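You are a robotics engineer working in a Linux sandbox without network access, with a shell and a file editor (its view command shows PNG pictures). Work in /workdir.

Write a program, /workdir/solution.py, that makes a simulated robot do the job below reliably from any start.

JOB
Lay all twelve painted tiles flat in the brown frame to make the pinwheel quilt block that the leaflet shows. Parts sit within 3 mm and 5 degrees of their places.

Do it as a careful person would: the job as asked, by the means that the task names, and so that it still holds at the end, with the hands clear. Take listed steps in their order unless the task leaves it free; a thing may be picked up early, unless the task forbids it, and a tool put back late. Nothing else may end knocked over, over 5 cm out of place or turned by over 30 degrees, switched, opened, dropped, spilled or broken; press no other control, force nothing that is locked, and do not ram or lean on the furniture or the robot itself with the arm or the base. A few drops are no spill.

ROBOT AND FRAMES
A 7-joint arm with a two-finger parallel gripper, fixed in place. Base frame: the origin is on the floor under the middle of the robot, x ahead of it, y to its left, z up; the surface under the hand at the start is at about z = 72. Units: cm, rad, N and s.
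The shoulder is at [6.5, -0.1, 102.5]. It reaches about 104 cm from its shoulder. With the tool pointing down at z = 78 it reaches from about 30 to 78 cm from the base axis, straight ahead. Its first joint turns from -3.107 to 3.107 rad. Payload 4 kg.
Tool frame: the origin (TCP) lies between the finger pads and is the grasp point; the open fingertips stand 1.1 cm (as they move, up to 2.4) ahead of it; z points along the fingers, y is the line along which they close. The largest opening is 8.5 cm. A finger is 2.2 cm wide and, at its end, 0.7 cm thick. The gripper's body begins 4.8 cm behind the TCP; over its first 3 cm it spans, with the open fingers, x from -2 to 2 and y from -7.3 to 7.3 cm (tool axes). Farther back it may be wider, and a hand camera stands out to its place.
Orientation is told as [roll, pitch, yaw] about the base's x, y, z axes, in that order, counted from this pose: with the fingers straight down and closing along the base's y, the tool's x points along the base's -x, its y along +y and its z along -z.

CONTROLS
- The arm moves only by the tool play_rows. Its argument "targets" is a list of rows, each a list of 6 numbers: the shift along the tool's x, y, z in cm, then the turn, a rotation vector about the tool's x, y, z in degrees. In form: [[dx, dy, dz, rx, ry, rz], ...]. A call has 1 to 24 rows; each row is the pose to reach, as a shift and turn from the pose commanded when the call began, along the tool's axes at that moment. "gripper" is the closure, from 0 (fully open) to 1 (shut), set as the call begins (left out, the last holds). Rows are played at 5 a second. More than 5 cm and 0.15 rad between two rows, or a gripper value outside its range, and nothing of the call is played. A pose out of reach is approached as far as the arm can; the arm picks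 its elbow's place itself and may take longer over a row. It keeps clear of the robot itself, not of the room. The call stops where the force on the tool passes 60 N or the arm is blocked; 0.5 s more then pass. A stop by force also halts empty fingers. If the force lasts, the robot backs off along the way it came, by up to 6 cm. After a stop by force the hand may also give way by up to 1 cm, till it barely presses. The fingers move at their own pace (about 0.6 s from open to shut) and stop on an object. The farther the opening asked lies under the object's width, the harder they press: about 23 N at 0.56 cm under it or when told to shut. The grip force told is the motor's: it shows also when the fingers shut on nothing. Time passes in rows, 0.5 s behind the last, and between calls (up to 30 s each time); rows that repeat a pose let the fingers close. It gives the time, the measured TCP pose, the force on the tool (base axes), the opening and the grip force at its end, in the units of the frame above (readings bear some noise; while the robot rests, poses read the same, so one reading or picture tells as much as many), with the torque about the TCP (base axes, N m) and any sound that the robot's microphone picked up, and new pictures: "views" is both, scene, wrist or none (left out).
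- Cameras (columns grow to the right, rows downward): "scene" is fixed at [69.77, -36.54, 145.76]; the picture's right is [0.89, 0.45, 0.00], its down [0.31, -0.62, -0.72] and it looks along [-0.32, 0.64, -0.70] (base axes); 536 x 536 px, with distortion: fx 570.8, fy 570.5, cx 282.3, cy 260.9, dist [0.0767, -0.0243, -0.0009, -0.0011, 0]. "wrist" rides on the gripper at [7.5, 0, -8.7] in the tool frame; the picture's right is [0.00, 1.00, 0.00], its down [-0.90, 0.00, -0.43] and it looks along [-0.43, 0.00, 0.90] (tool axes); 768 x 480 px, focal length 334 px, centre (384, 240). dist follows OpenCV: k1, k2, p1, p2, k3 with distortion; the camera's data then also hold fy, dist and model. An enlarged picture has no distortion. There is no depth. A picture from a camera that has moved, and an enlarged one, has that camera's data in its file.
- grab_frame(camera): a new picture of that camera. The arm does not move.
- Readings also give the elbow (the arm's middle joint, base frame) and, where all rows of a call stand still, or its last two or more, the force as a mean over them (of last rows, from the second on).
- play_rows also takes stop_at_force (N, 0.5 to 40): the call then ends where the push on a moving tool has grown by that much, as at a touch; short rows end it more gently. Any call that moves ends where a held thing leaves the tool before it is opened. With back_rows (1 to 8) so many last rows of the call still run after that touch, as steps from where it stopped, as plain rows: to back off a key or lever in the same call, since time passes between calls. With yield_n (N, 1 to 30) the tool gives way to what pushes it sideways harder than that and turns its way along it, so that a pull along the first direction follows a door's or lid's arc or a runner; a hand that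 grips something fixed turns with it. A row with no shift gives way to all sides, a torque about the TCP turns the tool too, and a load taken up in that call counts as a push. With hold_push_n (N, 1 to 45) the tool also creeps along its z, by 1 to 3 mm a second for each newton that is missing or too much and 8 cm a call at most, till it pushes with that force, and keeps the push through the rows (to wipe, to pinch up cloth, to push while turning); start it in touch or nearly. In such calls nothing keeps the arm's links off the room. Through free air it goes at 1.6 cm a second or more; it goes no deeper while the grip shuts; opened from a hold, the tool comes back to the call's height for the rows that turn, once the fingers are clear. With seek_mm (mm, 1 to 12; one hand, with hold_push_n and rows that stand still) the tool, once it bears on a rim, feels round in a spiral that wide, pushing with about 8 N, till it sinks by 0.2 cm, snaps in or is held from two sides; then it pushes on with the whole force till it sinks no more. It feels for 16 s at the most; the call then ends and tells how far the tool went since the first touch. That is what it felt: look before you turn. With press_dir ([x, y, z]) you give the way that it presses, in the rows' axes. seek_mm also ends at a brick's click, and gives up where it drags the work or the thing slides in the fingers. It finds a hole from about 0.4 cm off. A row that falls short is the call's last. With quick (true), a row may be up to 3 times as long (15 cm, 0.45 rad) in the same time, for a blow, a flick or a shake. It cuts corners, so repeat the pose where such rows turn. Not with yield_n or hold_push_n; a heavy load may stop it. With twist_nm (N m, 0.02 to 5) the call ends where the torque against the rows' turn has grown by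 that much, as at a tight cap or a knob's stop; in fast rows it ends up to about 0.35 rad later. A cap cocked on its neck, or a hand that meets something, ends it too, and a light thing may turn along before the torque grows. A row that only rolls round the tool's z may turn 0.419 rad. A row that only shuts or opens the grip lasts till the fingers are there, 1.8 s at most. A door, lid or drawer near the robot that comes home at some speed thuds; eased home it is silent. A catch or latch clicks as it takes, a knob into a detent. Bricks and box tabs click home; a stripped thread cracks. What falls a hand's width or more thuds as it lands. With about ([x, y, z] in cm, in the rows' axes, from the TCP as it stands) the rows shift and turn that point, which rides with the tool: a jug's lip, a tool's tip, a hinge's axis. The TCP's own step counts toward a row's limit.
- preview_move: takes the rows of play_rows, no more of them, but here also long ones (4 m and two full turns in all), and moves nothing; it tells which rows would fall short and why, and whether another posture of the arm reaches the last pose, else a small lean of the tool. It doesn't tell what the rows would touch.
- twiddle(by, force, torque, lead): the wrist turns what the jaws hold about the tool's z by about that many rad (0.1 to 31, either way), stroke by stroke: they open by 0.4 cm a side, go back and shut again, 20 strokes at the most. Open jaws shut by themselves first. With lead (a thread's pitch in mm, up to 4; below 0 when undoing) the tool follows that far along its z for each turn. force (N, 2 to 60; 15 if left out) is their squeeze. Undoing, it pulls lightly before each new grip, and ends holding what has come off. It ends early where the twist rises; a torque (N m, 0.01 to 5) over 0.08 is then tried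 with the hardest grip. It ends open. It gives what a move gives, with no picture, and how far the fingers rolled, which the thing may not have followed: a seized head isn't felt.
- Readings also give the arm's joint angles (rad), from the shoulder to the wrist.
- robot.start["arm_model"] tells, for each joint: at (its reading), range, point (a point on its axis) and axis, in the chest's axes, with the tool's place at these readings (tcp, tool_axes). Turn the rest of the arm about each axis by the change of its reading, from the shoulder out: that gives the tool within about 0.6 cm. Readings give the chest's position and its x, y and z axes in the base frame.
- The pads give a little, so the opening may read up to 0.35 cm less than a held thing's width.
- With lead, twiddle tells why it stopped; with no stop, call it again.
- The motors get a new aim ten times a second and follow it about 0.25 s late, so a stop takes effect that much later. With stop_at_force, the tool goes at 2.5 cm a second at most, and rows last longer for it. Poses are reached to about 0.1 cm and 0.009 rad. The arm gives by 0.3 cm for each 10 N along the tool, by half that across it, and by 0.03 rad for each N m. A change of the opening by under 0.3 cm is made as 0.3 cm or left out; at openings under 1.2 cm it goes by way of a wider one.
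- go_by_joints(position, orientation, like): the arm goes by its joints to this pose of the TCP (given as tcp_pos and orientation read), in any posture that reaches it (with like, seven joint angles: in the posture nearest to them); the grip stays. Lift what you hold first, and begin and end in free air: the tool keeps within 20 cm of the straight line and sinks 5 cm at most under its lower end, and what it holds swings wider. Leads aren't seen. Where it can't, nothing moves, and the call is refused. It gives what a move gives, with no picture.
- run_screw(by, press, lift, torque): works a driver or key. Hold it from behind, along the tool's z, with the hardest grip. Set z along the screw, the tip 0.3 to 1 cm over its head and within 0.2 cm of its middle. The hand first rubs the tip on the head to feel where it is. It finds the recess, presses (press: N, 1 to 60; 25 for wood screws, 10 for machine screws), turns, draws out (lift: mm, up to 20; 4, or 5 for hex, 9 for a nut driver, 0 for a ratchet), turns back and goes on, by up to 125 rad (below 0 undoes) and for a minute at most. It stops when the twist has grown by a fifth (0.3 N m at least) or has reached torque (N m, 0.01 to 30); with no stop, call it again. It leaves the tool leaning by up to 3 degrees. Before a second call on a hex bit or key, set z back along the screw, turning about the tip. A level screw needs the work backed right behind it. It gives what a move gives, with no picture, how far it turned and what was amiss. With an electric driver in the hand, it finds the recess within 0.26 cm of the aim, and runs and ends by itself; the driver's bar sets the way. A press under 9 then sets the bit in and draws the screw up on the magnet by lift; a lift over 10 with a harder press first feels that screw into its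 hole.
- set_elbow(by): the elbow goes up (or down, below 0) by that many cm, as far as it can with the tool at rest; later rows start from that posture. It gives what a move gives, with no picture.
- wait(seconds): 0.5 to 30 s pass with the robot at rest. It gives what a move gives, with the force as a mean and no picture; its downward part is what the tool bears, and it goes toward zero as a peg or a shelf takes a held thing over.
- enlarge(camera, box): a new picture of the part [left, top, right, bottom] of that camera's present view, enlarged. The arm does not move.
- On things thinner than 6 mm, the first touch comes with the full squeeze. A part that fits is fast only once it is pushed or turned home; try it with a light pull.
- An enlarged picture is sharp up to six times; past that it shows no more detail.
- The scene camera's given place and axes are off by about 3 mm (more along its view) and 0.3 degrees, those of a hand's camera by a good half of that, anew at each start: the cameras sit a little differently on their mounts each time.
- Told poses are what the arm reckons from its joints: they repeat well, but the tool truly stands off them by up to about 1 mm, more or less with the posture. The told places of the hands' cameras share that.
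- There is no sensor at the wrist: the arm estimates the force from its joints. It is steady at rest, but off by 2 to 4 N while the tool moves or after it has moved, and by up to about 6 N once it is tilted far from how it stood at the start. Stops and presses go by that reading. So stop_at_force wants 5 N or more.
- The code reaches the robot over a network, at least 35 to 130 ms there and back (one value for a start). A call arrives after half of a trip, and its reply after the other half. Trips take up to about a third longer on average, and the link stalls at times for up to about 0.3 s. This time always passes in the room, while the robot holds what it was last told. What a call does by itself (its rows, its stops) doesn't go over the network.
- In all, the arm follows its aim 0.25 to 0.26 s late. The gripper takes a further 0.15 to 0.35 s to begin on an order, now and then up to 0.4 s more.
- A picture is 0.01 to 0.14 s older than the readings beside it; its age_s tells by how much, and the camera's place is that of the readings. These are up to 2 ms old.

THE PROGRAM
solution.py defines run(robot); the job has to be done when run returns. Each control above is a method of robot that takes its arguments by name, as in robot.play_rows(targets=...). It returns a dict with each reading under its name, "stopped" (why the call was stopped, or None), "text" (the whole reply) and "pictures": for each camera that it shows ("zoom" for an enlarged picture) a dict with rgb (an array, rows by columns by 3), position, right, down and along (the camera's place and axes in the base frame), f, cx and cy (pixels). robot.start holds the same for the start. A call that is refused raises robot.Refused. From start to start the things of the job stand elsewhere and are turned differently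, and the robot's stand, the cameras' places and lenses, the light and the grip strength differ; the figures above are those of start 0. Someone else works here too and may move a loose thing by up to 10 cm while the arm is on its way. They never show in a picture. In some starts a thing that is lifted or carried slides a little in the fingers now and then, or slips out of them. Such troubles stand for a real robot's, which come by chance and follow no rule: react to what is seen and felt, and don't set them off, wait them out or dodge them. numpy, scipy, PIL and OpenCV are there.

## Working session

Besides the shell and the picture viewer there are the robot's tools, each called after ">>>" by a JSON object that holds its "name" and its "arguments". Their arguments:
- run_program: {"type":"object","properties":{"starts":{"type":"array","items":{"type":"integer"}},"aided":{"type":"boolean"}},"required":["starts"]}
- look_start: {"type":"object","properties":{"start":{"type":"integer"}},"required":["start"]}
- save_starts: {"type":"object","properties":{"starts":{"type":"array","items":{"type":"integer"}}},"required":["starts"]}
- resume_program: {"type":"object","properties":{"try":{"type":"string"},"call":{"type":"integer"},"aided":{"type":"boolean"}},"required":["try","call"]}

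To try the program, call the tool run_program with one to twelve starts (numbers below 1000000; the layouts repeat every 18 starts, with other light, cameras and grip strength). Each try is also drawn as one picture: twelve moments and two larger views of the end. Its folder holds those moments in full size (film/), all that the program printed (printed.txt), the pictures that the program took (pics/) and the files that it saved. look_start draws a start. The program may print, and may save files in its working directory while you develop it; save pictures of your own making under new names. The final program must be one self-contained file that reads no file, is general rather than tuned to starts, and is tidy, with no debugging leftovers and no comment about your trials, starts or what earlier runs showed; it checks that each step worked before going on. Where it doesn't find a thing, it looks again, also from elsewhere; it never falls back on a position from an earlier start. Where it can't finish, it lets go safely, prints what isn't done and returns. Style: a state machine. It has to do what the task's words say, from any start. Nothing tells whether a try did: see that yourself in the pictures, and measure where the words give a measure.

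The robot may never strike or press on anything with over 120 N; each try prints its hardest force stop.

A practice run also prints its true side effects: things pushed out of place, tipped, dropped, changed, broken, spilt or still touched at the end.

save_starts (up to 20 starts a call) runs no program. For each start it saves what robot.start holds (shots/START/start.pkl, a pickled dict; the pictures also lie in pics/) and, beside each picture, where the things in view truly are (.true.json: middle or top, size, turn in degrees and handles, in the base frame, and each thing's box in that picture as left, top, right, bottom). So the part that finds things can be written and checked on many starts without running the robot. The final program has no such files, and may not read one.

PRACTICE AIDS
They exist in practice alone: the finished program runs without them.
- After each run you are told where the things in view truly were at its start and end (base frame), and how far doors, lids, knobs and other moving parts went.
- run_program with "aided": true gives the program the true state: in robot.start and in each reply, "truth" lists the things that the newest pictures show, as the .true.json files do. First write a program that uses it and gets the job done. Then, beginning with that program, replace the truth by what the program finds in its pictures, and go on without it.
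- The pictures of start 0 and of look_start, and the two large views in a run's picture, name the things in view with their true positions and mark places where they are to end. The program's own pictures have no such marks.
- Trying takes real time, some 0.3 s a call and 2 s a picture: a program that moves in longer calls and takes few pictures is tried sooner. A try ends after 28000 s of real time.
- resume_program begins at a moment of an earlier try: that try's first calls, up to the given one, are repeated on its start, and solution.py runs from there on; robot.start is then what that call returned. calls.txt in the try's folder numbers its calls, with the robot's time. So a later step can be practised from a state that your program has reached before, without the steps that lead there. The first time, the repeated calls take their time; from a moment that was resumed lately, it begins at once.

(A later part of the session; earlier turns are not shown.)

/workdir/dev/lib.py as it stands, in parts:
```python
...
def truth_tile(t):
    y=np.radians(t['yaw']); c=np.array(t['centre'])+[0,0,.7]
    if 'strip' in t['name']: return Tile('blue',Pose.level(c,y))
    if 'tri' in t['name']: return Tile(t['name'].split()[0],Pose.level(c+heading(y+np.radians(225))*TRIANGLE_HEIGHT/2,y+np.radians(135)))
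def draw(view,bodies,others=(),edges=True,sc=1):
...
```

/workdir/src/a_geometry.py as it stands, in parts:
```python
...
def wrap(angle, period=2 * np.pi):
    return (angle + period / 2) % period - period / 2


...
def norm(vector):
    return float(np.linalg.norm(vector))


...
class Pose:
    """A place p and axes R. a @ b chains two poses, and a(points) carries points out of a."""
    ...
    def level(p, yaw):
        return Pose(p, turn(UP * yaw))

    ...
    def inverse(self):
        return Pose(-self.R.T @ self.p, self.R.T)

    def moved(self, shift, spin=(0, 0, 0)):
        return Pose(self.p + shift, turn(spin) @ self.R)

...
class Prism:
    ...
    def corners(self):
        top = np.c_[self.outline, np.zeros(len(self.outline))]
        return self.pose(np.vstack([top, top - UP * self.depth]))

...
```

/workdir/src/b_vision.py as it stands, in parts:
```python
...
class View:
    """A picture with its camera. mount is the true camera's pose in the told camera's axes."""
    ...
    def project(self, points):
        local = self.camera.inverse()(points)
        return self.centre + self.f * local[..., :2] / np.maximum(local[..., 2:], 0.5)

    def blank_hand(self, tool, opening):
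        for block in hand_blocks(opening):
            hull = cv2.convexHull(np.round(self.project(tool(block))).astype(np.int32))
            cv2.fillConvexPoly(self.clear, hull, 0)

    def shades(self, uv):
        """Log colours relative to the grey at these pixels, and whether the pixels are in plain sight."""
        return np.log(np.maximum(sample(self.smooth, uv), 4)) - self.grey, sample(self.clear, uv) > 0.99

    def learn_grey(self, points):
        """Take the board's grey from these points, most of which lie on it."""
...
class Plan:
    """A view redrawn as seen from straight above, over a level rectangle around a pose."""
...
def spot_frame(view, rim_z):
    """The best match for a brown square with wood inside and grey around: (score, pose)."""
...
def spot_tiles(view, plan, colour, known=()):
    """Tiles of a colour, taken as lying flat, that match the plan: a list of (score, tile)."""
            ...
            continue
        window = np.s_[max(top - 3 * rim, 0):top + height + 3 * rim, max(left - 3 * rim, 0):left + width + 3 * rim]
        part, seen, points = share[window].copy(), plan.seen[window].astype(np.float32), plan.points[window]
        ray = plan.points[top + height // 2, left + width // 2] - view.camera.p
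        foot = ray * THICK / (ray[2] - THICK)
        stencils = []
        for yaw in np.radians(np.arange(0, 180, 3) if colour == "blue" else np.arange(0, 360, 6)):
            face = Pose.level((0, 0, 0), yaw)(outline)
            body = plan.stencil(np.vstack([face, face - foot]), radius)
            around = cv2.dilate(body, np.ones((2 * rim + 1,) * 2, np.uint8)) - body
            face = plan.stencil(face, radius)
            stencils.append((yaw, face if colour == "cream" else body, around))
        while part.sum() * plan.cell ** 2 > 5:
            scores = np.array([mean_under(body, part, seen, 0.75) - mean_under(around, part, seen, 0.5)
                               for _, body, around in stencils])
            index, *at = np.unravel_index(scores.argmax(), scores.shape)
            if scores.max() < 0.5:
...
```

View /workdir/dev/v.png

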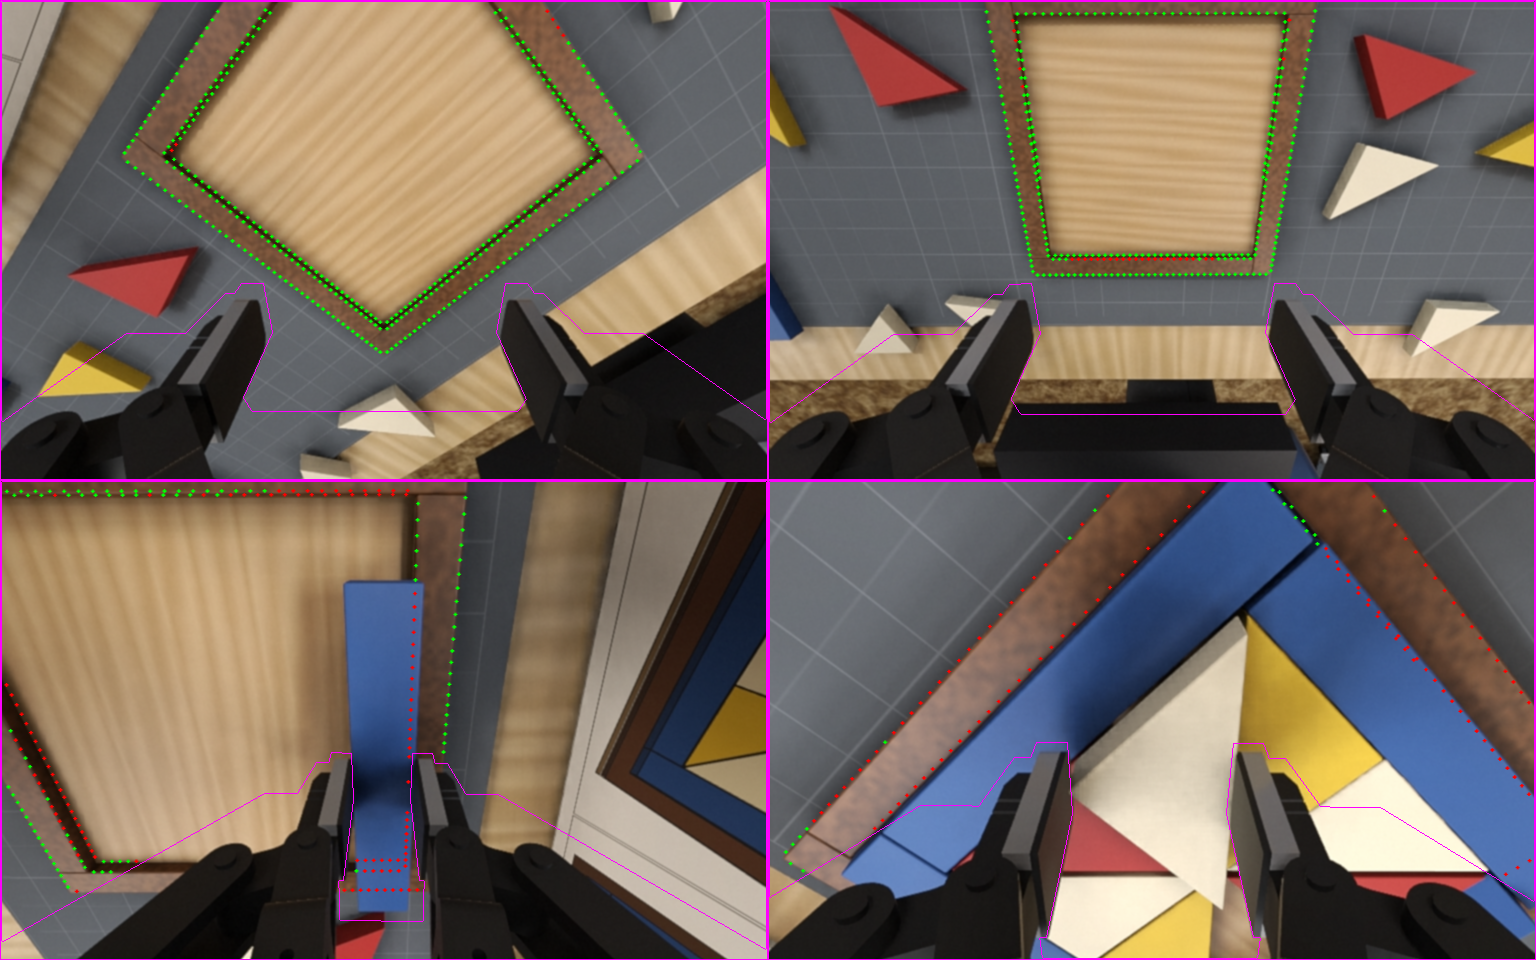

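```bash
cd /workdir; cat > dev/t2.py <<'E'
exec(open('dev/lib.py').read())
# coarse detection + fit on the start pictures
import collections
stat=collections.Counter(); bad=[]
starts=range(int(sys.argv[1]),int(sys.argv[2]))
for s in starts:
    d=pickle.load(open(f'shots/{s}/start.pkl','rb'))
    T=json.load(open(f'shots/{s}/pics/000_scene.true.json'))['things']+json.load(open(f'shots/{s}/pics/000_wrist.true.json'))['things']
    T=list({(t['name'],tuple(t['centre'])):t for t in T}.values())
    b=[t for t in T if 'board' in t['name']]
    sv=View(d['pictures']['scene']); t0=time.time(); sc,fp=spot_frame(sv,74.1)
    f=[t for t in T if 'frame' in t['name']]
    line=f"{s} frame {sc:.2f} "+(f"{norm(fp.p[:2]-f[0]['centre'][:2]):.1f} {np.degrees(wrap(fp.yaw-np.radians(f[0]['yaw']),np.pi/2)):.0f}" if f else str(fp.p))
    if not b: print(line); continue
    B=Pose.level((*b[0]['centre'][:2],72.6),np.radians(b[0]['yaw']))
    v=View(d['pictures']['wrist']); v.blank_hand(Pose(d['tcp_pos'],Rotation.from_euler('xyz',d['orientation']).as_matrix()@TOOL_DOWN),8.5)
    v.learn_grey(B([[i,j,0] for i in np.arange(-42,42,1.) for j in np.arange(-13,13,1.)]))
    plan=Plan(v,B.moved(UP*1.4),58,26,0.25)
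    tt=[(truth_tile(t),t) for t in T if truth_tile(t)]
    got=[]; hit=set()
    for c in OUTLINES:
        for sc,t in spot_tiles(v,plan,c):
            q=fit([t],[v],[],[1,1,.4,.2,.2,.3],[.5,.4,.25,.15,.1,.06]); got.append(t)
            u,ut=min([x for x in tt if x[0].colour==c],key=lambda x:norm(x[0].pose.p-t.pose.p))
            e=norm((u.pose.p-t.pose.p)[:2]); dy=np.degrees(wrap(u.pose.yaw-t.pose.yaw,np.pi if c=='blue' else 2*np.pi)); dt=np.degrees(t.pose.tilt)-ut['tilt']
            ok=e<1.0 and abs(dy)<5 and abs(dt)<5; stat[ok]+=1; hit.add(id(u))
            if not ok: line+=f"\n    {c} sc {sc:.2f} q {q[0]:.2f} n {q[1]} e {e:.1f} dy {dy:.0f} tilt {np.degrees(t.pose.tilt):.0f}/{ut['tilt']} z {t.pose.p[2]:.1f} uv {v.project(t.pose.p).round()}"
            else: stat['q%.1f'%q[0]]+=1
    for u,ut in tt:
        if id(u) not in hit and v.shades(v.project(u.corners()))[1].all(): line+=f"\n    MISSED {u.colour} {ut['tilt']} {v.project(u.pose.p).round()}"; stat['miss']+=1
    print(line,'' ,round(time.time()-t0,1)); cv2.imwrite(f'dev/det_{s}.png',draw(v,got,edges=False)[...,::-1])
print(sorted(stat.items(),key=str))
E
python3 dev/t2.py 0 36
```

```text
0 frame 0.88 1.6 0
    red sc 0.93 q 0.53 n 9 e 1.9 dy -1 tilt 3/0 z 74.0 uv [314. 400.]
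    cream sc 0.78 q 0.55 n 11 e 1.5 dy 1 tilt 2/9 z 74.0 uv [162. 332.]
    cream sc 0.89 q 1.00 n 24 e 0.4 dy 0 tilt 6/0 z 74.3 uv [426. 169.]
    cream sc 0.64 q 0.54 n 13 e 28.6 dy 50 tilt 15/0 z 74.0 uv [479. 359.]
    cream sc 0.64 q 0.40 n 6 e 33.8 dy 112 tilt 6/0 z 74.0 uv [492. 387.]
    cream sc 0.62 q 0.45 n 10 e 25.5 dy -133 tilt 3/0 z 74.0 uv [439. 379.]
    cream sc 0.64 q 0.60 n 6 e 23.8 dy 175 tilt 3/0 z 74.1 uv [406. 411.]  3.1
1 frame 0.78 0.6 -3
    blue sc 0.91 q 0.55 n 18 e 0.6 dy -1 tilt 9/0 z 74.0 uv [104.  52.]
    blue sc 0.75 q 0.17 n 7 e 1.7 dy -6 tilt 3/17 z 74.0 uv [710.  88.]
    blue sc 0.91 q 0.41 n 16 e 1.0 dy 1 tilt 2/0 z 74.1 uv [ 47. 122.]
    cream sc 0.64 q 0.64 n 9 e 23.9 dy -145 tilt 2/0 z 74.0 uv [220. 291.]
    cream sc 0.76 q 0.14 n 3 e 18.3 dy 39 tilt 5/0 z 74.0 uv [225. 258.]
    cream sc 0.64 q 0.41 n 9 e 29.5 dy 101 tilt 4/0 z 74.1 uv [500. 258.]
    cream sc 0.63 q 0.69 n 18 e 31.4 dy -19 tilt 2/0 z 74.0 uv [438. 263.]
    cream sc 0.68 q 0.36 n 8 e 36.2 dy 74 tilt 6/0 z 74.0 uv [431. 291.]
    cream sc 0.61 q 0.41 n 9 e 27.7 dy 65 tilt 17/0 z 74.0 uv [317. 292.]
    cream sc 0.68 q 0.31 n 8 e 26.3 dy -109 tilt 9/0 z 74.0 uv [335. 271.]
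    cream sc 0.53 q 0.48 n 11 e 29.6 dy 168 tilt 4/0 z 74.0 uv [399. 250.]  5.7
2 frame 0.85 0.9 0
    cream sc 0.88 q 0.93 n 26 e 0.3 dy -1 tilt 4/13 z 74.4 uv [372.  84.]  2.7
3 frame 0.90 1.6 0
    blue sc 0.83 q 0.81 n 25 e 0.8 dy 1 tilt 5/0 z 74.0 uv [306. 382.]
    red sc 0.89 q 0.36 n 8 e 0.6 dy -1 tilt 14/0 z 74.1 uv [672. 133.]
    red sc 0.75 q 0.44 n 8 e 1.4 dy -1 tilt 7/12 z 74.1 uv [420. 375.]
    cream sc 0.62 q 0.39 n 7 e 26.0 dy 80 tilt 5/0 z 74.0 uv [486. 367.]
    cream sc 0.52 q 0.18 n 3 e 30.5 dy 127 tilt 2/0 z 74.0 uv [492. 388.]
    cream sc 0.72 q 0.50 n 7 e 30.4 dy 76 tilt 1/0 z 74.0 uv [576. 317.]
    cream sc 0.57 q 0.50 n 7 e 28.8 dy -76 tilt 6/0 z 74.1 uv [743. 210.]
    cream sc 0.58 q 0.45 n 10 e 31.7 dy -136 tilt 13/0 z 74.0 uv [682. 244.]
    cream sc 0.67 q 0.55 n 11 e 35.1 dy 87 tilt 14/0 z 74.0 uv [646. 270.]
    cream sc 0.51 q 0.43 n 10 e 30.7 dy 168 tilt 8/0 z 74.0 uv [598. 284.]  4.0
4 frame 0.88 1.2 0
    blue sc 0.87 q 0.43 n 13 e 1.6 dy -3 tilt 8/0 z 74.0 uv [281. 368.]
    blue sc 0.55 q 0.57 n 12 e 2.1 dy 3 tilt 16/0 z 74.0 uv [269. 391.]
    red sc 0.89 q 0.63 n 17 e 1.0 dy 0 tilt 11/0 z 74.2 uv [634. 117.]
    red sc 0.69 q 0.27 n 4 e 2.3 dy 7 tilt 3/13 z 74.0 uv [376. 401.]
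    cream sc 0.86 q 0.81 n 22 e 0.4 dy -1 tilt 3/15 z 74.1 uv [396.  88.]
    cream sc 0.65 q 0.40 n 8 e 34.9 dy 22 tilt 11/0 z 74.0 uv [489. 385.]
    cream sc 0.76 q 0.58 n 7 e 35.7 dy 102 tilt 5/15 z 74.0 uv [576. 319.]
    cream sc 0.55 q 0.50 n 12 e 32.9 dy 59 tilt 17/0 z 74.0 uv [624. 289.]
    cream sc 0.61 q 0.50 n 11 e 28.6 dy -106 tilt 5/0 z 74.0 uv [676. 252.]
    cream sc 0.52 q 0.33 n 8 e 27.1 dy 58 tilt 6/0 z 73.9 uv [724. 226.]  4.1
5 frame 0.86 0.8 0
    cream sc 0.95 q 0.91 n 21 e 0.1 dy -0 tilt 8/0 z 74.2 uv [352. 285.]
    cream sc 0.66 q 0.33 n 9 e 26.3 dy 93 tilt 9/0 z 74.0 uv [482. 398.]
    cream sc 0.77 q 0.42 n 5 e 26.3 dy 92 tilt 6/0 z 74.0 uv [511. 377.]  2.5
6 frame 0.90 1.1 -3
    red sc 0.86 q 0.45 n 10 e 0.7 dy 0 tilt 6/0 z 74.2 uv [ 57. 230.]
    cream sc 0.66 q 0.47 n 8 e 30.3 dy 73 tilt 8/0 z 74.0 uv [ 21. 348.]
    cream sc 0.73 q 0.22 n 4 e 25.3 dy 17 tilt 2/0 z 74.0 uv [ 30. 317.]
    cream sc 0.64 q 0.73 n 16 e 31.9 dy 77 tilt 13/0 z 74.0 uv [152. 321.]  3.1
7 frame 0.94 0.9 0
    yellow sc 0.87 q 0.31 n 5 e 1.0 dy 6 tilt 3/0 z 74.1 uv [333. 400.]
    cream sc 0.62 q 0.15 n 3 e 29.8 dy -155 tilt 5/0 z 73.9 uv [485. 392.]
    cream sc 0.68 q 0.35 n 9 e 27.6 dy 55 tilt 3/0 z 74.0 uv [486. 366.]
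    cream sc 0.55 q 0.50 n 10 e 31.8 dy 83 tilt 8/0 z 74.0 uv [580. 293.]
    cream sc 0.57 q 0.42 n 11 e 30.4 dy -147 tilt 14/0 z 74.0 uv [625. 272.]
    cream sc 0.55 q 0.22 n 5 e 30.7 dy -65 tilt 1/0 z 74.0 uv [664. 260.]  3.6
8 frame 0.90 0.1 0
    red sc 0.86 q 0.33 n 6 e 1.2 dy 4 tilt 5/0 z 74.0 uv [407. 356.]
    cream sc 0.90 q 0.95 n 19 e 0.0 dy -1 tilt 5/0 z 74.1 uv [431. 188.]
    cream sc 0.61 q 0.33 n 6 e 23.8 dy -75 tilt 1/0 z 74.0 uv [661. 281.]
    cream sc 0.72 q 0.45 n 9 e 20.3 dy 69 tilt 11/0 z 74.0 uv [642. 273.]
    cream sc 0.54 q 0.28 n 5 e 21.6 dy 169 tilt 4/0 z 74.0 uv [654. 269.]  3.6
9 frame 0.96 1.1 0
    blue sc 0.50 q 0.18 n 5 e 1.0 dy -10 tilt 5/0 z 74.0 uv [626.  -1.]
    red sc 0.91 q 0.42 n 10 e 1.7 dy 4 tilt 3/0 z 74.0 uv [316. 399.]
    red sc 0.86 q 0.60 n 18 e 1.1 dy 3 tilt 5/0 z 74.0 uv [539. 270.]
    cream sc 0.59 q 0.58 n 14 e 35.0 dy 70 tilt 9/0 z 73.9 uv [446. 388.]
    cream sc 0.64 q 0.41 n 9 e 37.3 dy -171 tilt 3/0 z 74.0 uv [465. 378.]
    cream sc 0.68 q 0.54 n 7 e 33.6 dy -102 tilt 12/0 z 74.0 uv [498. 346.]  2.8
10 frame 0.85 1.4 0
    blue sc 0.85 q 0.69 n 33 e 0.8 dy 2 tilt 7/0 z 73.8 uv [623.  86.]
    blue sc 0.85 q 0.77 n 34 e 1.1 dy -0 tilt 2/0 z 73.6 uv [581. 136.]
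    red sc 0.89 q 0.31 n 5 e 1.9 dy 2 tilt 1/0 z 74.0 uv [336. 396.]
    red sc 0.87 q 0.89 n 16 e 0.4 dy 1 tilt 6/0 z 74.1 uv [541. 292.]
    yellow sc 0.80 q 0.46 n 11 e 1.5 dy -2 tilt 6/0 z 74.0 uv [616. 254.]
    cream sc 0.65 q 0.47 n 7 e 25.1 dy 55 tilt 2/0 z 74.0 uv [590. 313.]
    cream sc 0.52 q 0.12 n 2 e 27.4 dy -164 tilt 1/0 z 74.0 uv [617. 312.]
    cream sc 0.62 q 0.23 n 3 e 37.0 dy -161 tilt 4/0 z 74.1 uv [467. 407.]
    cream sc 0.64 q 0.40 n 8 e 33.8 dy 61 tilt 4/0 z 73.9 uv [470. 391.]
    cream sc 0.70 q 0.43 n 6 e 30.8 dy -105 tilt 7/0 z 74.1 uv [497. 366.]  3.1
11 frame 0.88 0.6 3
    red sc 0.87 q 0.50 n 9 e 1.8 dy -1 tilt 4/0 z 74.0 uv [722. 297.]
    red sc 0.93 q 0.35 n 6 e 1.6 dy -0 tilt 2/0 z 74.0 uv [277. 326.]
    cream sc 0.89 q 1.00 n 24 e 0.2 dy -0 tilt 5/0 z 74.3 uv [386. 140.]
    cream sc 0.69 q 0.81 n 13 e 0.4 dy 131 tilt 10/12 z 74.0 uv [768. 122.]  2.5
12 frame 0.88 [42.8 40.4 74.1]
13 frame 0.91 0.9 3
    blue sc 0.75 q 0.13 n 6 e 1.0 dy 3 tilt 4/16 z 74.0 uv [623. 256.]
    red sc 0.72 q 0.33 n 6 e 1.9 dy -2 tilt 3/9 z 74.0 uv [115. 308.]
    yellow sc 0.87 q 0.29 n 7 e 1.3 dy 9 tilt 4/0 z 74.1 uv [ 62. 242.]
    cream sc 0.93 q 0.46 n 11 e 0.6 dy 3 tilt 1/13 z 74.0 uv [260.  28.]
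    cream sc 0.63 q 0.27 n 6 e 31.1 dy 73 tilt 2/0 z 74.0 uv [305. 345.]
    cream sc 0.74 q 0.54 n 13 e 30.9 dy -70 tilt 11/0 z 74.0 uv [319. 332.]
    cream sc 0.63 q 0.64 n 14 e 28.4 dy -72 tilt 10/0 z 74.0 uv [425. 341.]
    cream sc 0.66 q 0.43 n 12 e 29.1 dy -108 tilt 4/0 z 74.0 uv [381. 330.]
    cream sc 0.63 q 0.67 n 16 e 28.8 dy 65 tilt 6/0 z 74.0 uv [465. 349.]  4.6
14 frame 0.68 1.3 0
    yellow sc 0.84 q 0.18 n 5 e 1.4 dy 1 tilt 4/0 z 74.0 uv [721. 103.]
    cream sc 0.58 q 0.48 n 11 e 22.8 dy -110 tilt 13/0 z 73.9 uv [570. 265.]
    cream sc 0.63 q 0.45 n 10 e 28.8 dy -54 tilt 7/0 z 74.0 uv [603. 291.]
    cream sc 0.59 q 0.46 n 12 e 22.4 dy 30 tilt 8/0 z 74.0 uv [615. 236.]
    cream sc 0.71 q 0.47 n 9 e 26.9 dy -53 tilt 4/0 z 74.0 uv [404. 396.]
    cream sc 0.69 q 0.40 n 6 e 35.1 dy 178 tilt 2/0 z 74.0 uv [485. 359.]
    cream sc 0.77 q 0.46 n 11 e 30.9 dy 26 tilt 12/0 z 74.0 uv [481. 337.]  3.9
15 frame 0.84 1.3 3
    cream sc 0.70 q 1.00 n 11 e 0.1 dy 1 tilt 7/0 z 74.2 uv [445.   8.]
    cream sc 0.54 q 0.35 n 6 e 1.1 dy -145 tilt 2/0 z 74.0 uv [20.  2.]
    cream sc 0.61 q 0.35 n 6 e 25.3 dy 32 tilt 2/0 z 74.0 uv [281. 311.]
    cream sc 0.78 q 0.52 n 12 e 22.8 dy 27 tilt 1/0 z 74.0 uv [292. 289.]
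    cream sc 0.59 q 0.39 n 9 e 31.8 dy 155 tilt 3/0 z 74.0 uv [463. 277.]
    cream sc 0.65 q 0.47 n 8 e 38.4 dy -148 tilt 3/0 z 74.0 uv [479. 312.]
    cream sc 0.58 q 0.43 n 10 e 31.9 dy -104 tilt 7/0 z 74.0 uv [396. 280.]
    cream sc 0.62 q 0.36 n 10 e 25.4 dy -142 tilt 3/0 z 74.0 uv [343. 274.]
    cream sc 0.58 q 0.50 n 12 e 35.8 dy 84 tilt 3/0 z 74.0 uv [395. 316.]
    cream sc 0.72 q 0.50 n 8 e 22.7 dy -29 tilt 2/0 z 74.0 uv [188. 305.]
    cream sc 0.51 q 0.53 n 8 e 20.5 dy 26 tilt 5/0 z 74.0 uv [223. 294.]  5.0
16 frame 0.96 0.6 0
    red sc 0.88 q 0.45 n 9 e 1.8 dy 0 tilt 1/0 z 74.0 uv [307. 383.]
    yellow sc 0.83 q 0.33 n 8 e 0.4 dy -2 tilt 6/0 z 74.2 uv [607. 228.]
    cream sc 0.66 q 0.46 n 6 e 24.8 dy -162 tilt 8/0 z 74.0 uv [494. 363.]
    cream sc 0.62 q 0.38 n 6 e 29.9 dy 89 tilt 2/0 z 74.1 uv [448. 395.]
    cream sc 0.60 q 0.55 n 6 e 24.3 dy 66 tilt 1/0 z 74.0 uv [575. 310.]  3.0
17 frame 0.93 0.2 0
    cream sc 0.92 q 0.84 n 26 e 0.6 dy 3 tilt 10/0 z 74.1 uv [210. 171.]
    cream sc 0.59 q 0.52 n 13 e 30.4 dy -93 tilt 17/0 z 74.0 uv [558. 278.]
    cream sc 0.63 q 0.48 n 13 e 27.8 dy 4 tilt 6/0 z 73.9 uv [590. 256.]
    cream sc 0.55 q 0.40 n 12 e 23.1 dy -92 tilt 5/0 z 74.1 uv [641. 210.]
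    cream sc 0.50 q 0.29 n 10 e 22.9 dy 172 tilt 7/0 z 74.1 uv [715. 184.]
    cream sc 0.71 q 0.41 n 7 e 28.4 dy -128 tilt 4/0 z 74.0 uv [483. 348.]
    cream sc 0.72 q 0.45 n 9 e 27.9 dy 78 tilt 9/0 z 74.0 uv [489. 329.]
    cream sc 0.69 q 0.44 n 8 e 24.8 dy -151 tilt 9/0 z 74.0 uv [398. 396.]  3.5
18 frame 0.91 [35.6 41.6 74.1]
19 frame 0.86 1.4 -3
    yellow sc 0.88 q 0.50 n 14 e 1.2 dy 1 tilt 1/0 z 74.0 uv [ 71. 111.]
    cream sc 0.61 q 0.26 n 8 e 27.3 dy 65 tilt 1/0 z 74.0 uv [328. 265.]
    cream sc 0.70 q 0.36 n 9 e 26.3 dy -110 tilt 4/0 z 74.0 uv [349. 241.]
    cream sc 0.67 q 0.46 n 12 e 24.0 dy -141 tilt 2/0 z 74.1 uv [195. 271.]
    cream sc 0.71 q 0.20 n 7 e 18.3 dy 41 tilt 3/0 z 74.0 uv [203. 225.]
    cream sc 0.56 q 0.44 n 12 e 36.0 dy 63 tilt 6/0 z 74.0 uv [480. 266.]
    cream sc 0.55 q 0.62 n 21 e 31.5 dy -18 tilt 3/0 z 74.0 uv [474. 230.]
    cream sc 0.53 q 0.54 n 15 e 35.2 dy 147 tilt 6/0 z 74.0 uv [596. 267.]
    cream sc 0.53 q 0.33 n 9 e 29.0 dy 85 tilt 4/0 z 74.0 uv [557. 215.]
    cream sc 0.50 q 0.41 n 13 e 28.9 dy 105 tilt 2/0 z 74.0 uv [414. 207.]  4.8
20 frame 0.86 [38.8 37.6 74.1]
21 frame 0.94 0.6 0
    cream sc 0.62 q 0.46 n 6 e 29.7 dy 113 tilt 4/0 z 74.0 uv [469. 403.]
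    cream sc 0.58 q 0.60 n 12 e 29.0 dy -18 tilt 16/0 z 74.1 uv [472. 393.]
    cream sc 0.50 q 0.43 n 6 e 31.9 dy 176 tilt 3/0 z 74.0 uv [504. 365.]
    cream sc 0.56 q 0.30 n 7 e 29.3 dy 87 tilt 1/0 z 74.0 uv [608. 316.]
    cream sc 0.58 q 0.22 n 4 e 30.8 dy 170 tilt 3/0 z 74.0 uv [633. 317.]  3.5
22 frame 0.92 0.7 0
    cream sc 0.91 q 0.73 n 22 e 0.5 dy -3 tilt 6/15 z 73.9 uv [197.  54.]
    cream sc 0.71 q 0.34 n 10 e 33.4 dy -147 tilt 5/0 z 73.9 uv [359. 392.]
    cream sc 0.61 q 0.33 n 9 e 39.0 dy 158 tilt 1/15 z 74.0 uv [453. 348.]
    cream sc 0.75 q 0.47 n 14 e 36.2 dy 5 tilt 12/15 z 74.0 uv [455. 325.]
    cream sc 0.66 q 0.64 n 18 e 32.4 dy 57 tilt 17/0 z 74.0 uv [517. 283.]
    cream sc 0.63 q 0.42 n 13 e 28.5 dy -71 tilt 15/0 z 73.9 uv [569. 240.]
    cream sc 0.60 q 0.40 n 12 e 27.2 dy 57 tilt 11/0 z 74.0 uv [629. 205.]  3.9
23 frame 0.80 [49.2 40.8 74.1]
24 frame 0.86 1.0 3
    blue sc 0.74 q 0.33 n 14 e 1.0 dy -2 tilt 6/18 z 74.1 uv [ 91. 171.]
    yellow sc 0.73 q 0.20 n 4 e 2.1 dy -1 tilt 3/0 z 74.0 uv [697. 238.]
    cream sc 0.75 q 0.57 n 12 e 0.7 dy -3 tilt 4/14 z 74.0 uv [500.   6.]
    cream sc 0.62 q 0.55 n 6 e 0.1 dy 135 tilt 9/8 z 74.0 uv [749.   7.]
    cream sc 0.56 q 0.57 n 8 e 37.2 dy 17 tilt 9/8 z 74.0 uv [561. 305.]
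    cream sc 0.62 q 0.41 n 9 e 33.5 dy -149 tilt 6/0 z 74.0 uv [386. 318.]
    cream sc 0.66 q 0.58 n 15 e 31.5 dy 75 tilt 9/0 z 74.0 uv [392. 301.]
    cream sc 0.55 q 0.48 n 10 e 35.5 dy 145 tilt 3/14 z 74.0 uv [476. 298.]
    cream sc 0.68 q 0.36 n 8 e 28.2 dy 1 tilt 4/0 z 74.0 uv [293. 315.]  4.6
25 frame 0.96 1.1 0
    red sc 0.73 q 0.79 n 15 e 1.3 dy -0 tilt 3/0 z 74.1 uv [495. 290.]
    yellow sc 0.80 q 0.44 n 12 e 1.1 dy 3 tilt 11/0 z 74.1 uv [601. 249.]
    cream sc 0.63 q 0.92 n 12 e 0.8 dy 132 tilt 4/0 z 74.0 uv [196. 321.]  2.0
26 frame 0.96 [46.8 37.2 74.1]
27 frame 0.96 1.1 0
    blue sc 0.63 q 0.55 n 11 e 1.4 dy -1 tilt 5/0 z 74.0 uv [269. 363.]
    blue sc 0.53 q 0.46 n 11 e 2.0 dy 1 tilt 3/0 z 74.0 uv [760.  26.]
    red sc 0.84 q 0.70 n 14 e 0.6 dy 1 tilt 6/0 z 74.1 uv [376. 347.]
    red sc 0.83 q 0.21 n 5 e 1.0 dy 2 tilt 8/0 z 74.1 uv [569. 227.]
    cream sc 0.56 q 0.60 n 6 e 1.3 dy 21 tilt 3/0 z 74.0 uv [280. 322.]
    cream sc 0.65 q 0.39 n 7 e 30.2 dy -130 tilt 11/0 z 73.9 uv [440. 380.]
    cream sc 0.69 q 0.55 n 11 e 28.8 dy 72 tilt 8/0 z 74.0 uv [441. 365.]
    cream sc 0.69 q 0.40 n 8 e 33.7 dy 70 tilt 5/0 z 73.9 uv [484. 332.]
    cream sc 0.60 q 0.45 n 5 e 25.9 dy -152 tilt 6/0 z 74.1 uv [377. 409.]  4.1
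28 frame 0.87 0.4 0
    blue sc 0.76 q 0.57 n 13 e 1.0 dy -2 tilt 5/0 z 74.0 uv [268. 368.]
    cream sc 0.87 q 1.00 n 21 e 0.1 dy 0 tilt 5/0 z 74.4 uv [429. 101.]
    cream sc 0.65 q 0.44 n 8 e 25.5 dy -95 tilt 3/0 z 74.0 uv [672. 215.]
    cream sc 0.62 q 0.48 n 11 e 31.0 dy 52 tilt 4/0 z 74.0 uv [580. 282.]
    cream sc 0.70 q 0.41 n 9 e 29.3 dy 147 tilt 2/0 z 74.0 uv [608. 266.]
    cream sc 0.71 q 0.56 n 10 e 32.5 dy 81 tilt 4/0 z 74.0 uv [451. 379.]  4.1
29 frame 0.82 0.3 -3
    cream sc 0.92 q 0.67 n 16 e 0.8 dy 0 tilt 2/12 z 74.0 uv [265.  20.]
    cream sc 0.71 q 0.44 n 8 e 22.2 dy -28 tilt 5/0 z 74.0 uv [137. 319.]
    cream sc 0.66 q 0.55 n 12 e 21.5 dy 3 tilt 9/0 z 74.0 uv [396. 309.]
    cream sc 0.59 q 0.45 n 10 e 29.3 dy -81 tilt 4/0 z 74.0 uv [336. 306.]
    cream sc 0.61 q 0.54 n 13 e 33.3 dy 28 tilt 7/0 z 74.0 uv [299. 309.]  3.4
30 frame 0.87 [43.6 39.6 74.1]
31 frame 0.79 0.6 0
    blue sc 0.75 q 0.24 n 13 e 0.9 dy -1 tilt 9/16 z 74.1 uv [581. 213.]
    cream sc 0.69 q 0.44 n 8 e 24.3 dy -128 tilt 5/0 z 74.0 uv [ 95. 325.]
    cream sc 0.70 q 0.48 n 14 e 20.2 dy 55 tilt 15/0 z 74.1 uv [105. 291.]
    cream sc 0.64 q 0.37 n 10 e 28.1 dy -85 tilt 6/0 z 74.0 uv [423. 325.]
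    cream sc 0.64 q 0.70 n 21 e 29.3 dy 60 tilt 12/0 z 74.0 uv [349. 323.]
    cream sc 0.63 q 0.45 n 14 e 29.1 dy -106 tilt 2/0 z 73.9 uv [302. 305.]  3.2
32 frame 0.91 [36.8 40.  74.1]
33 frame 0.86 1.2 3
    blue sc 0.61 q 0.50 n 14 e 1.1 dy -1 tilt 3/0 z 74.1 uv [95. 13.]
    cream sc 0.64 q 0.18 n 4 e 27.1 dy -59 tilt 1/0 z 74.0 uv [495. 302.]
    cream sc 0.56 q 0.38 n 9 e 35.3 dy -167 tilt 7/0 z 74.0 uv [614. 292.]
    cream sc 0.55 q 0.54 n 13 e 37.6 dy -180 tilt 3/0 z 74.0 uv [709. 296.]
    cream sc 0.60 q 0.55 n 12 e 30.2 dy 128 tilt 6/0 z 73.9 uv [665. 256.]
    cream sc 0.58 q 0.54 n 14 e 31.6 dy 27 tilt 2/0 z 74.0 uv [592. 270.]
    cream sc 0.53 q 0.38 n 10 e 25.0 dy -144 tilt 2/0 z 74.0 uv [539. 257.]
    cream sc 0.60 q 0.33 n 8 e 26.2 dy -112 tilt 1/0 z 74.0 uv [483. 301.]
    cream sc 0.77 q 0.53 n 16 e 22.2 dy 27 tilt 2/0 z 74.0 uv [474. 276.]
    cream sc 0.59 q 0.44 n 12 e 22.0 dy -54 tilt 5/0 z 74.0 uv [360. 295.]  4.5
34 frame 0.90 [42.4 41.2 74.1]
35 frame 0.79 1.7 0
    blue sc 0.60 q 0.13 n 4 e 1.5 dy -6 tilt 2/0 z 74.0 uv [628.  15.]
    red sc 0.87 q 0.68 n 15 e 0.5 dy 1 tilt 5/0 z 74.1 uv [349. 352.]
    cream sc 0.54 q 0.58 n 7 e 0.9 dy -134 tilt 4/0 z 73.9 uv [270. 314.]
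    cream sc 0.58 q 0.54 n 13 e 23.1 dy -91 tilt 12/0 z 74.0 uv [565. 262.]
    cream sc 0.50 q 0.32 n 7 e 25.0 dy 51 tilt 4/0 z 74.0 uv [606. 260.]
    cream sc 0.67 q 0.62 n 10 e 32.2 dy 80 tilt 10/0 z 74.0 uv [490. 321.]
    cream sc 0.65 q 0.50 n 6 e 25.4 dy -154 tilt 7/0 z 74.0 uv [382. 403.]
    cream sc 0.65 q 0.28 n 5 e 28.9 dy 13 tilt 2/0 z 74.0 uv [449. 364.]
    cream sc 0.53 q 0.36 n 8 e 27.3 dy -123 tilt 4/0 z 74.0 uv [449. 344.]  3.9
[('q0.2', 2), ('q0.3', 2), ('q0.4', 4), ('q0.5', 2), ('q0.6', 4), ('q0.7', 4), ('q0.8', 11), ('q0.9', 28), ('q1.0', 81), (False, 196), (np.True_, 138)]
```

```bash
cd /workdir; python3 -c "
import cv2,numpy as np
f=lambda n:cv2.imread(f'dev/det_{n}.png')
cv2.imwrite('dev/v.png',np.vstack([np.hstack([f(1),f(10)]),np.hstack([f(11),f(13)])]))"
```

```text
(no output)
```

View /workdir/dev/v.png

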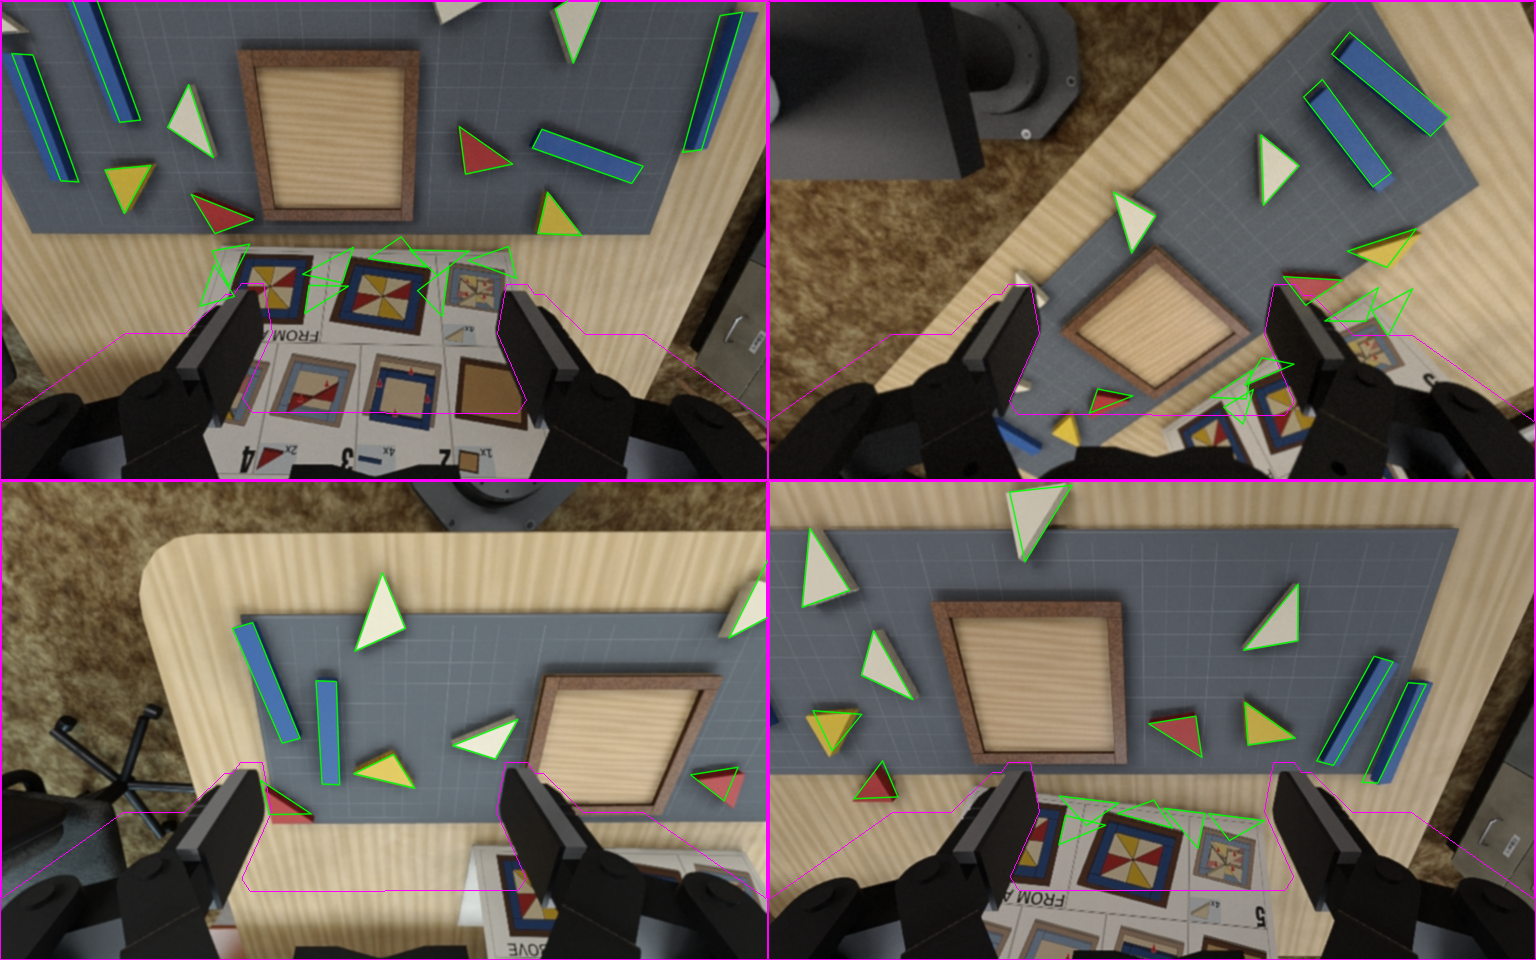

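```bash
cd /workdir; sed -i 's/face, face - foot/face, face + foot/' src/b_vision.py; cat > dev/t3.py <<'E'
exec(open('dev/lib.py').read())
def ray(n,uv):
    p=json.load(open(f'runs/002_start0/pics/{n}.json')); d=np.array(p['along'])+np.array(p['right'])*(uv[0]-p['cx'])/p['f']+np.array(p['down'])*(uv[1]-p['cy'])/p['f']
    return np.array(p['position']),d/norm(d)
def tri(*rs):
    A=sum(np.eye(3)-np.outer(d,d) for _,d in rs); b=sum((np.eye(3)-np.outer(d,d))@o for o,d in rs); return np.linalg.solve(A,b)
L=Pose.level((58.3,57.3,0),np.radians(-39)).inverse()
for a,b in (((538,88),(108,283)),((143,113),(352,533)),((556,392),(262,22))):
    print(L(tri(ray('013_zoom',a),ray('001_zoom',b))))
# rectify the leaflet in every layout's scene picture
ims=[]
for s in range(36):
    d=pickle.load(open(f'shots/{s}/start.pkl','rb'))
    T=json.load(open(f'shots/{s}/pics/000_scene.true.json'))['things']+json.load(open(f'shots/{s}/pics/000_wrist.true.json'))['things']
    l=[t for t in T if 'leaflet' in t['name']]; f=[t for t in T if 'frame' in t['name']]
    if l and f: print(s,Pose.level(f[0]['centre'],np.radians(f[0]['yaw'])).inverse()(l[0]['centre']).round(1),l[0]['yaw']-f[0]['yaw'],end='; ')
E
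python3 dev/t3.py
```

```text
[-20.693  -9.329  71.672]
[21.152 -9.078 72.029]
[-20.727   5.3    98.162]
1 [-3.3 24.7 12. ] -1.0; 6 [ 2.4 26.5 12. ] 1.0; 7 [ 3.3 25.5 12. ] -1.0; 13 [-7.3 27.3 12. ] -8.0; 14 [-1.9 26.  12. ] 3.0; 15 [-0.2 26.1 12. ] 4.0; 17 [ 1.5 26.9 12. ] 4.0; 19 [-3.3 24.7 12. ] -1.0; 22 [-4.2 27.3 12. ] -2.0; 24 [ 2.4 26.5 12. ] 1.0; 31 [-7.3 27.3 12. ] -8.0; 33 [-0.3 26.1 12. ] 4.0; 35 [ 1.5 26.9 12. ] 4.0; 
```

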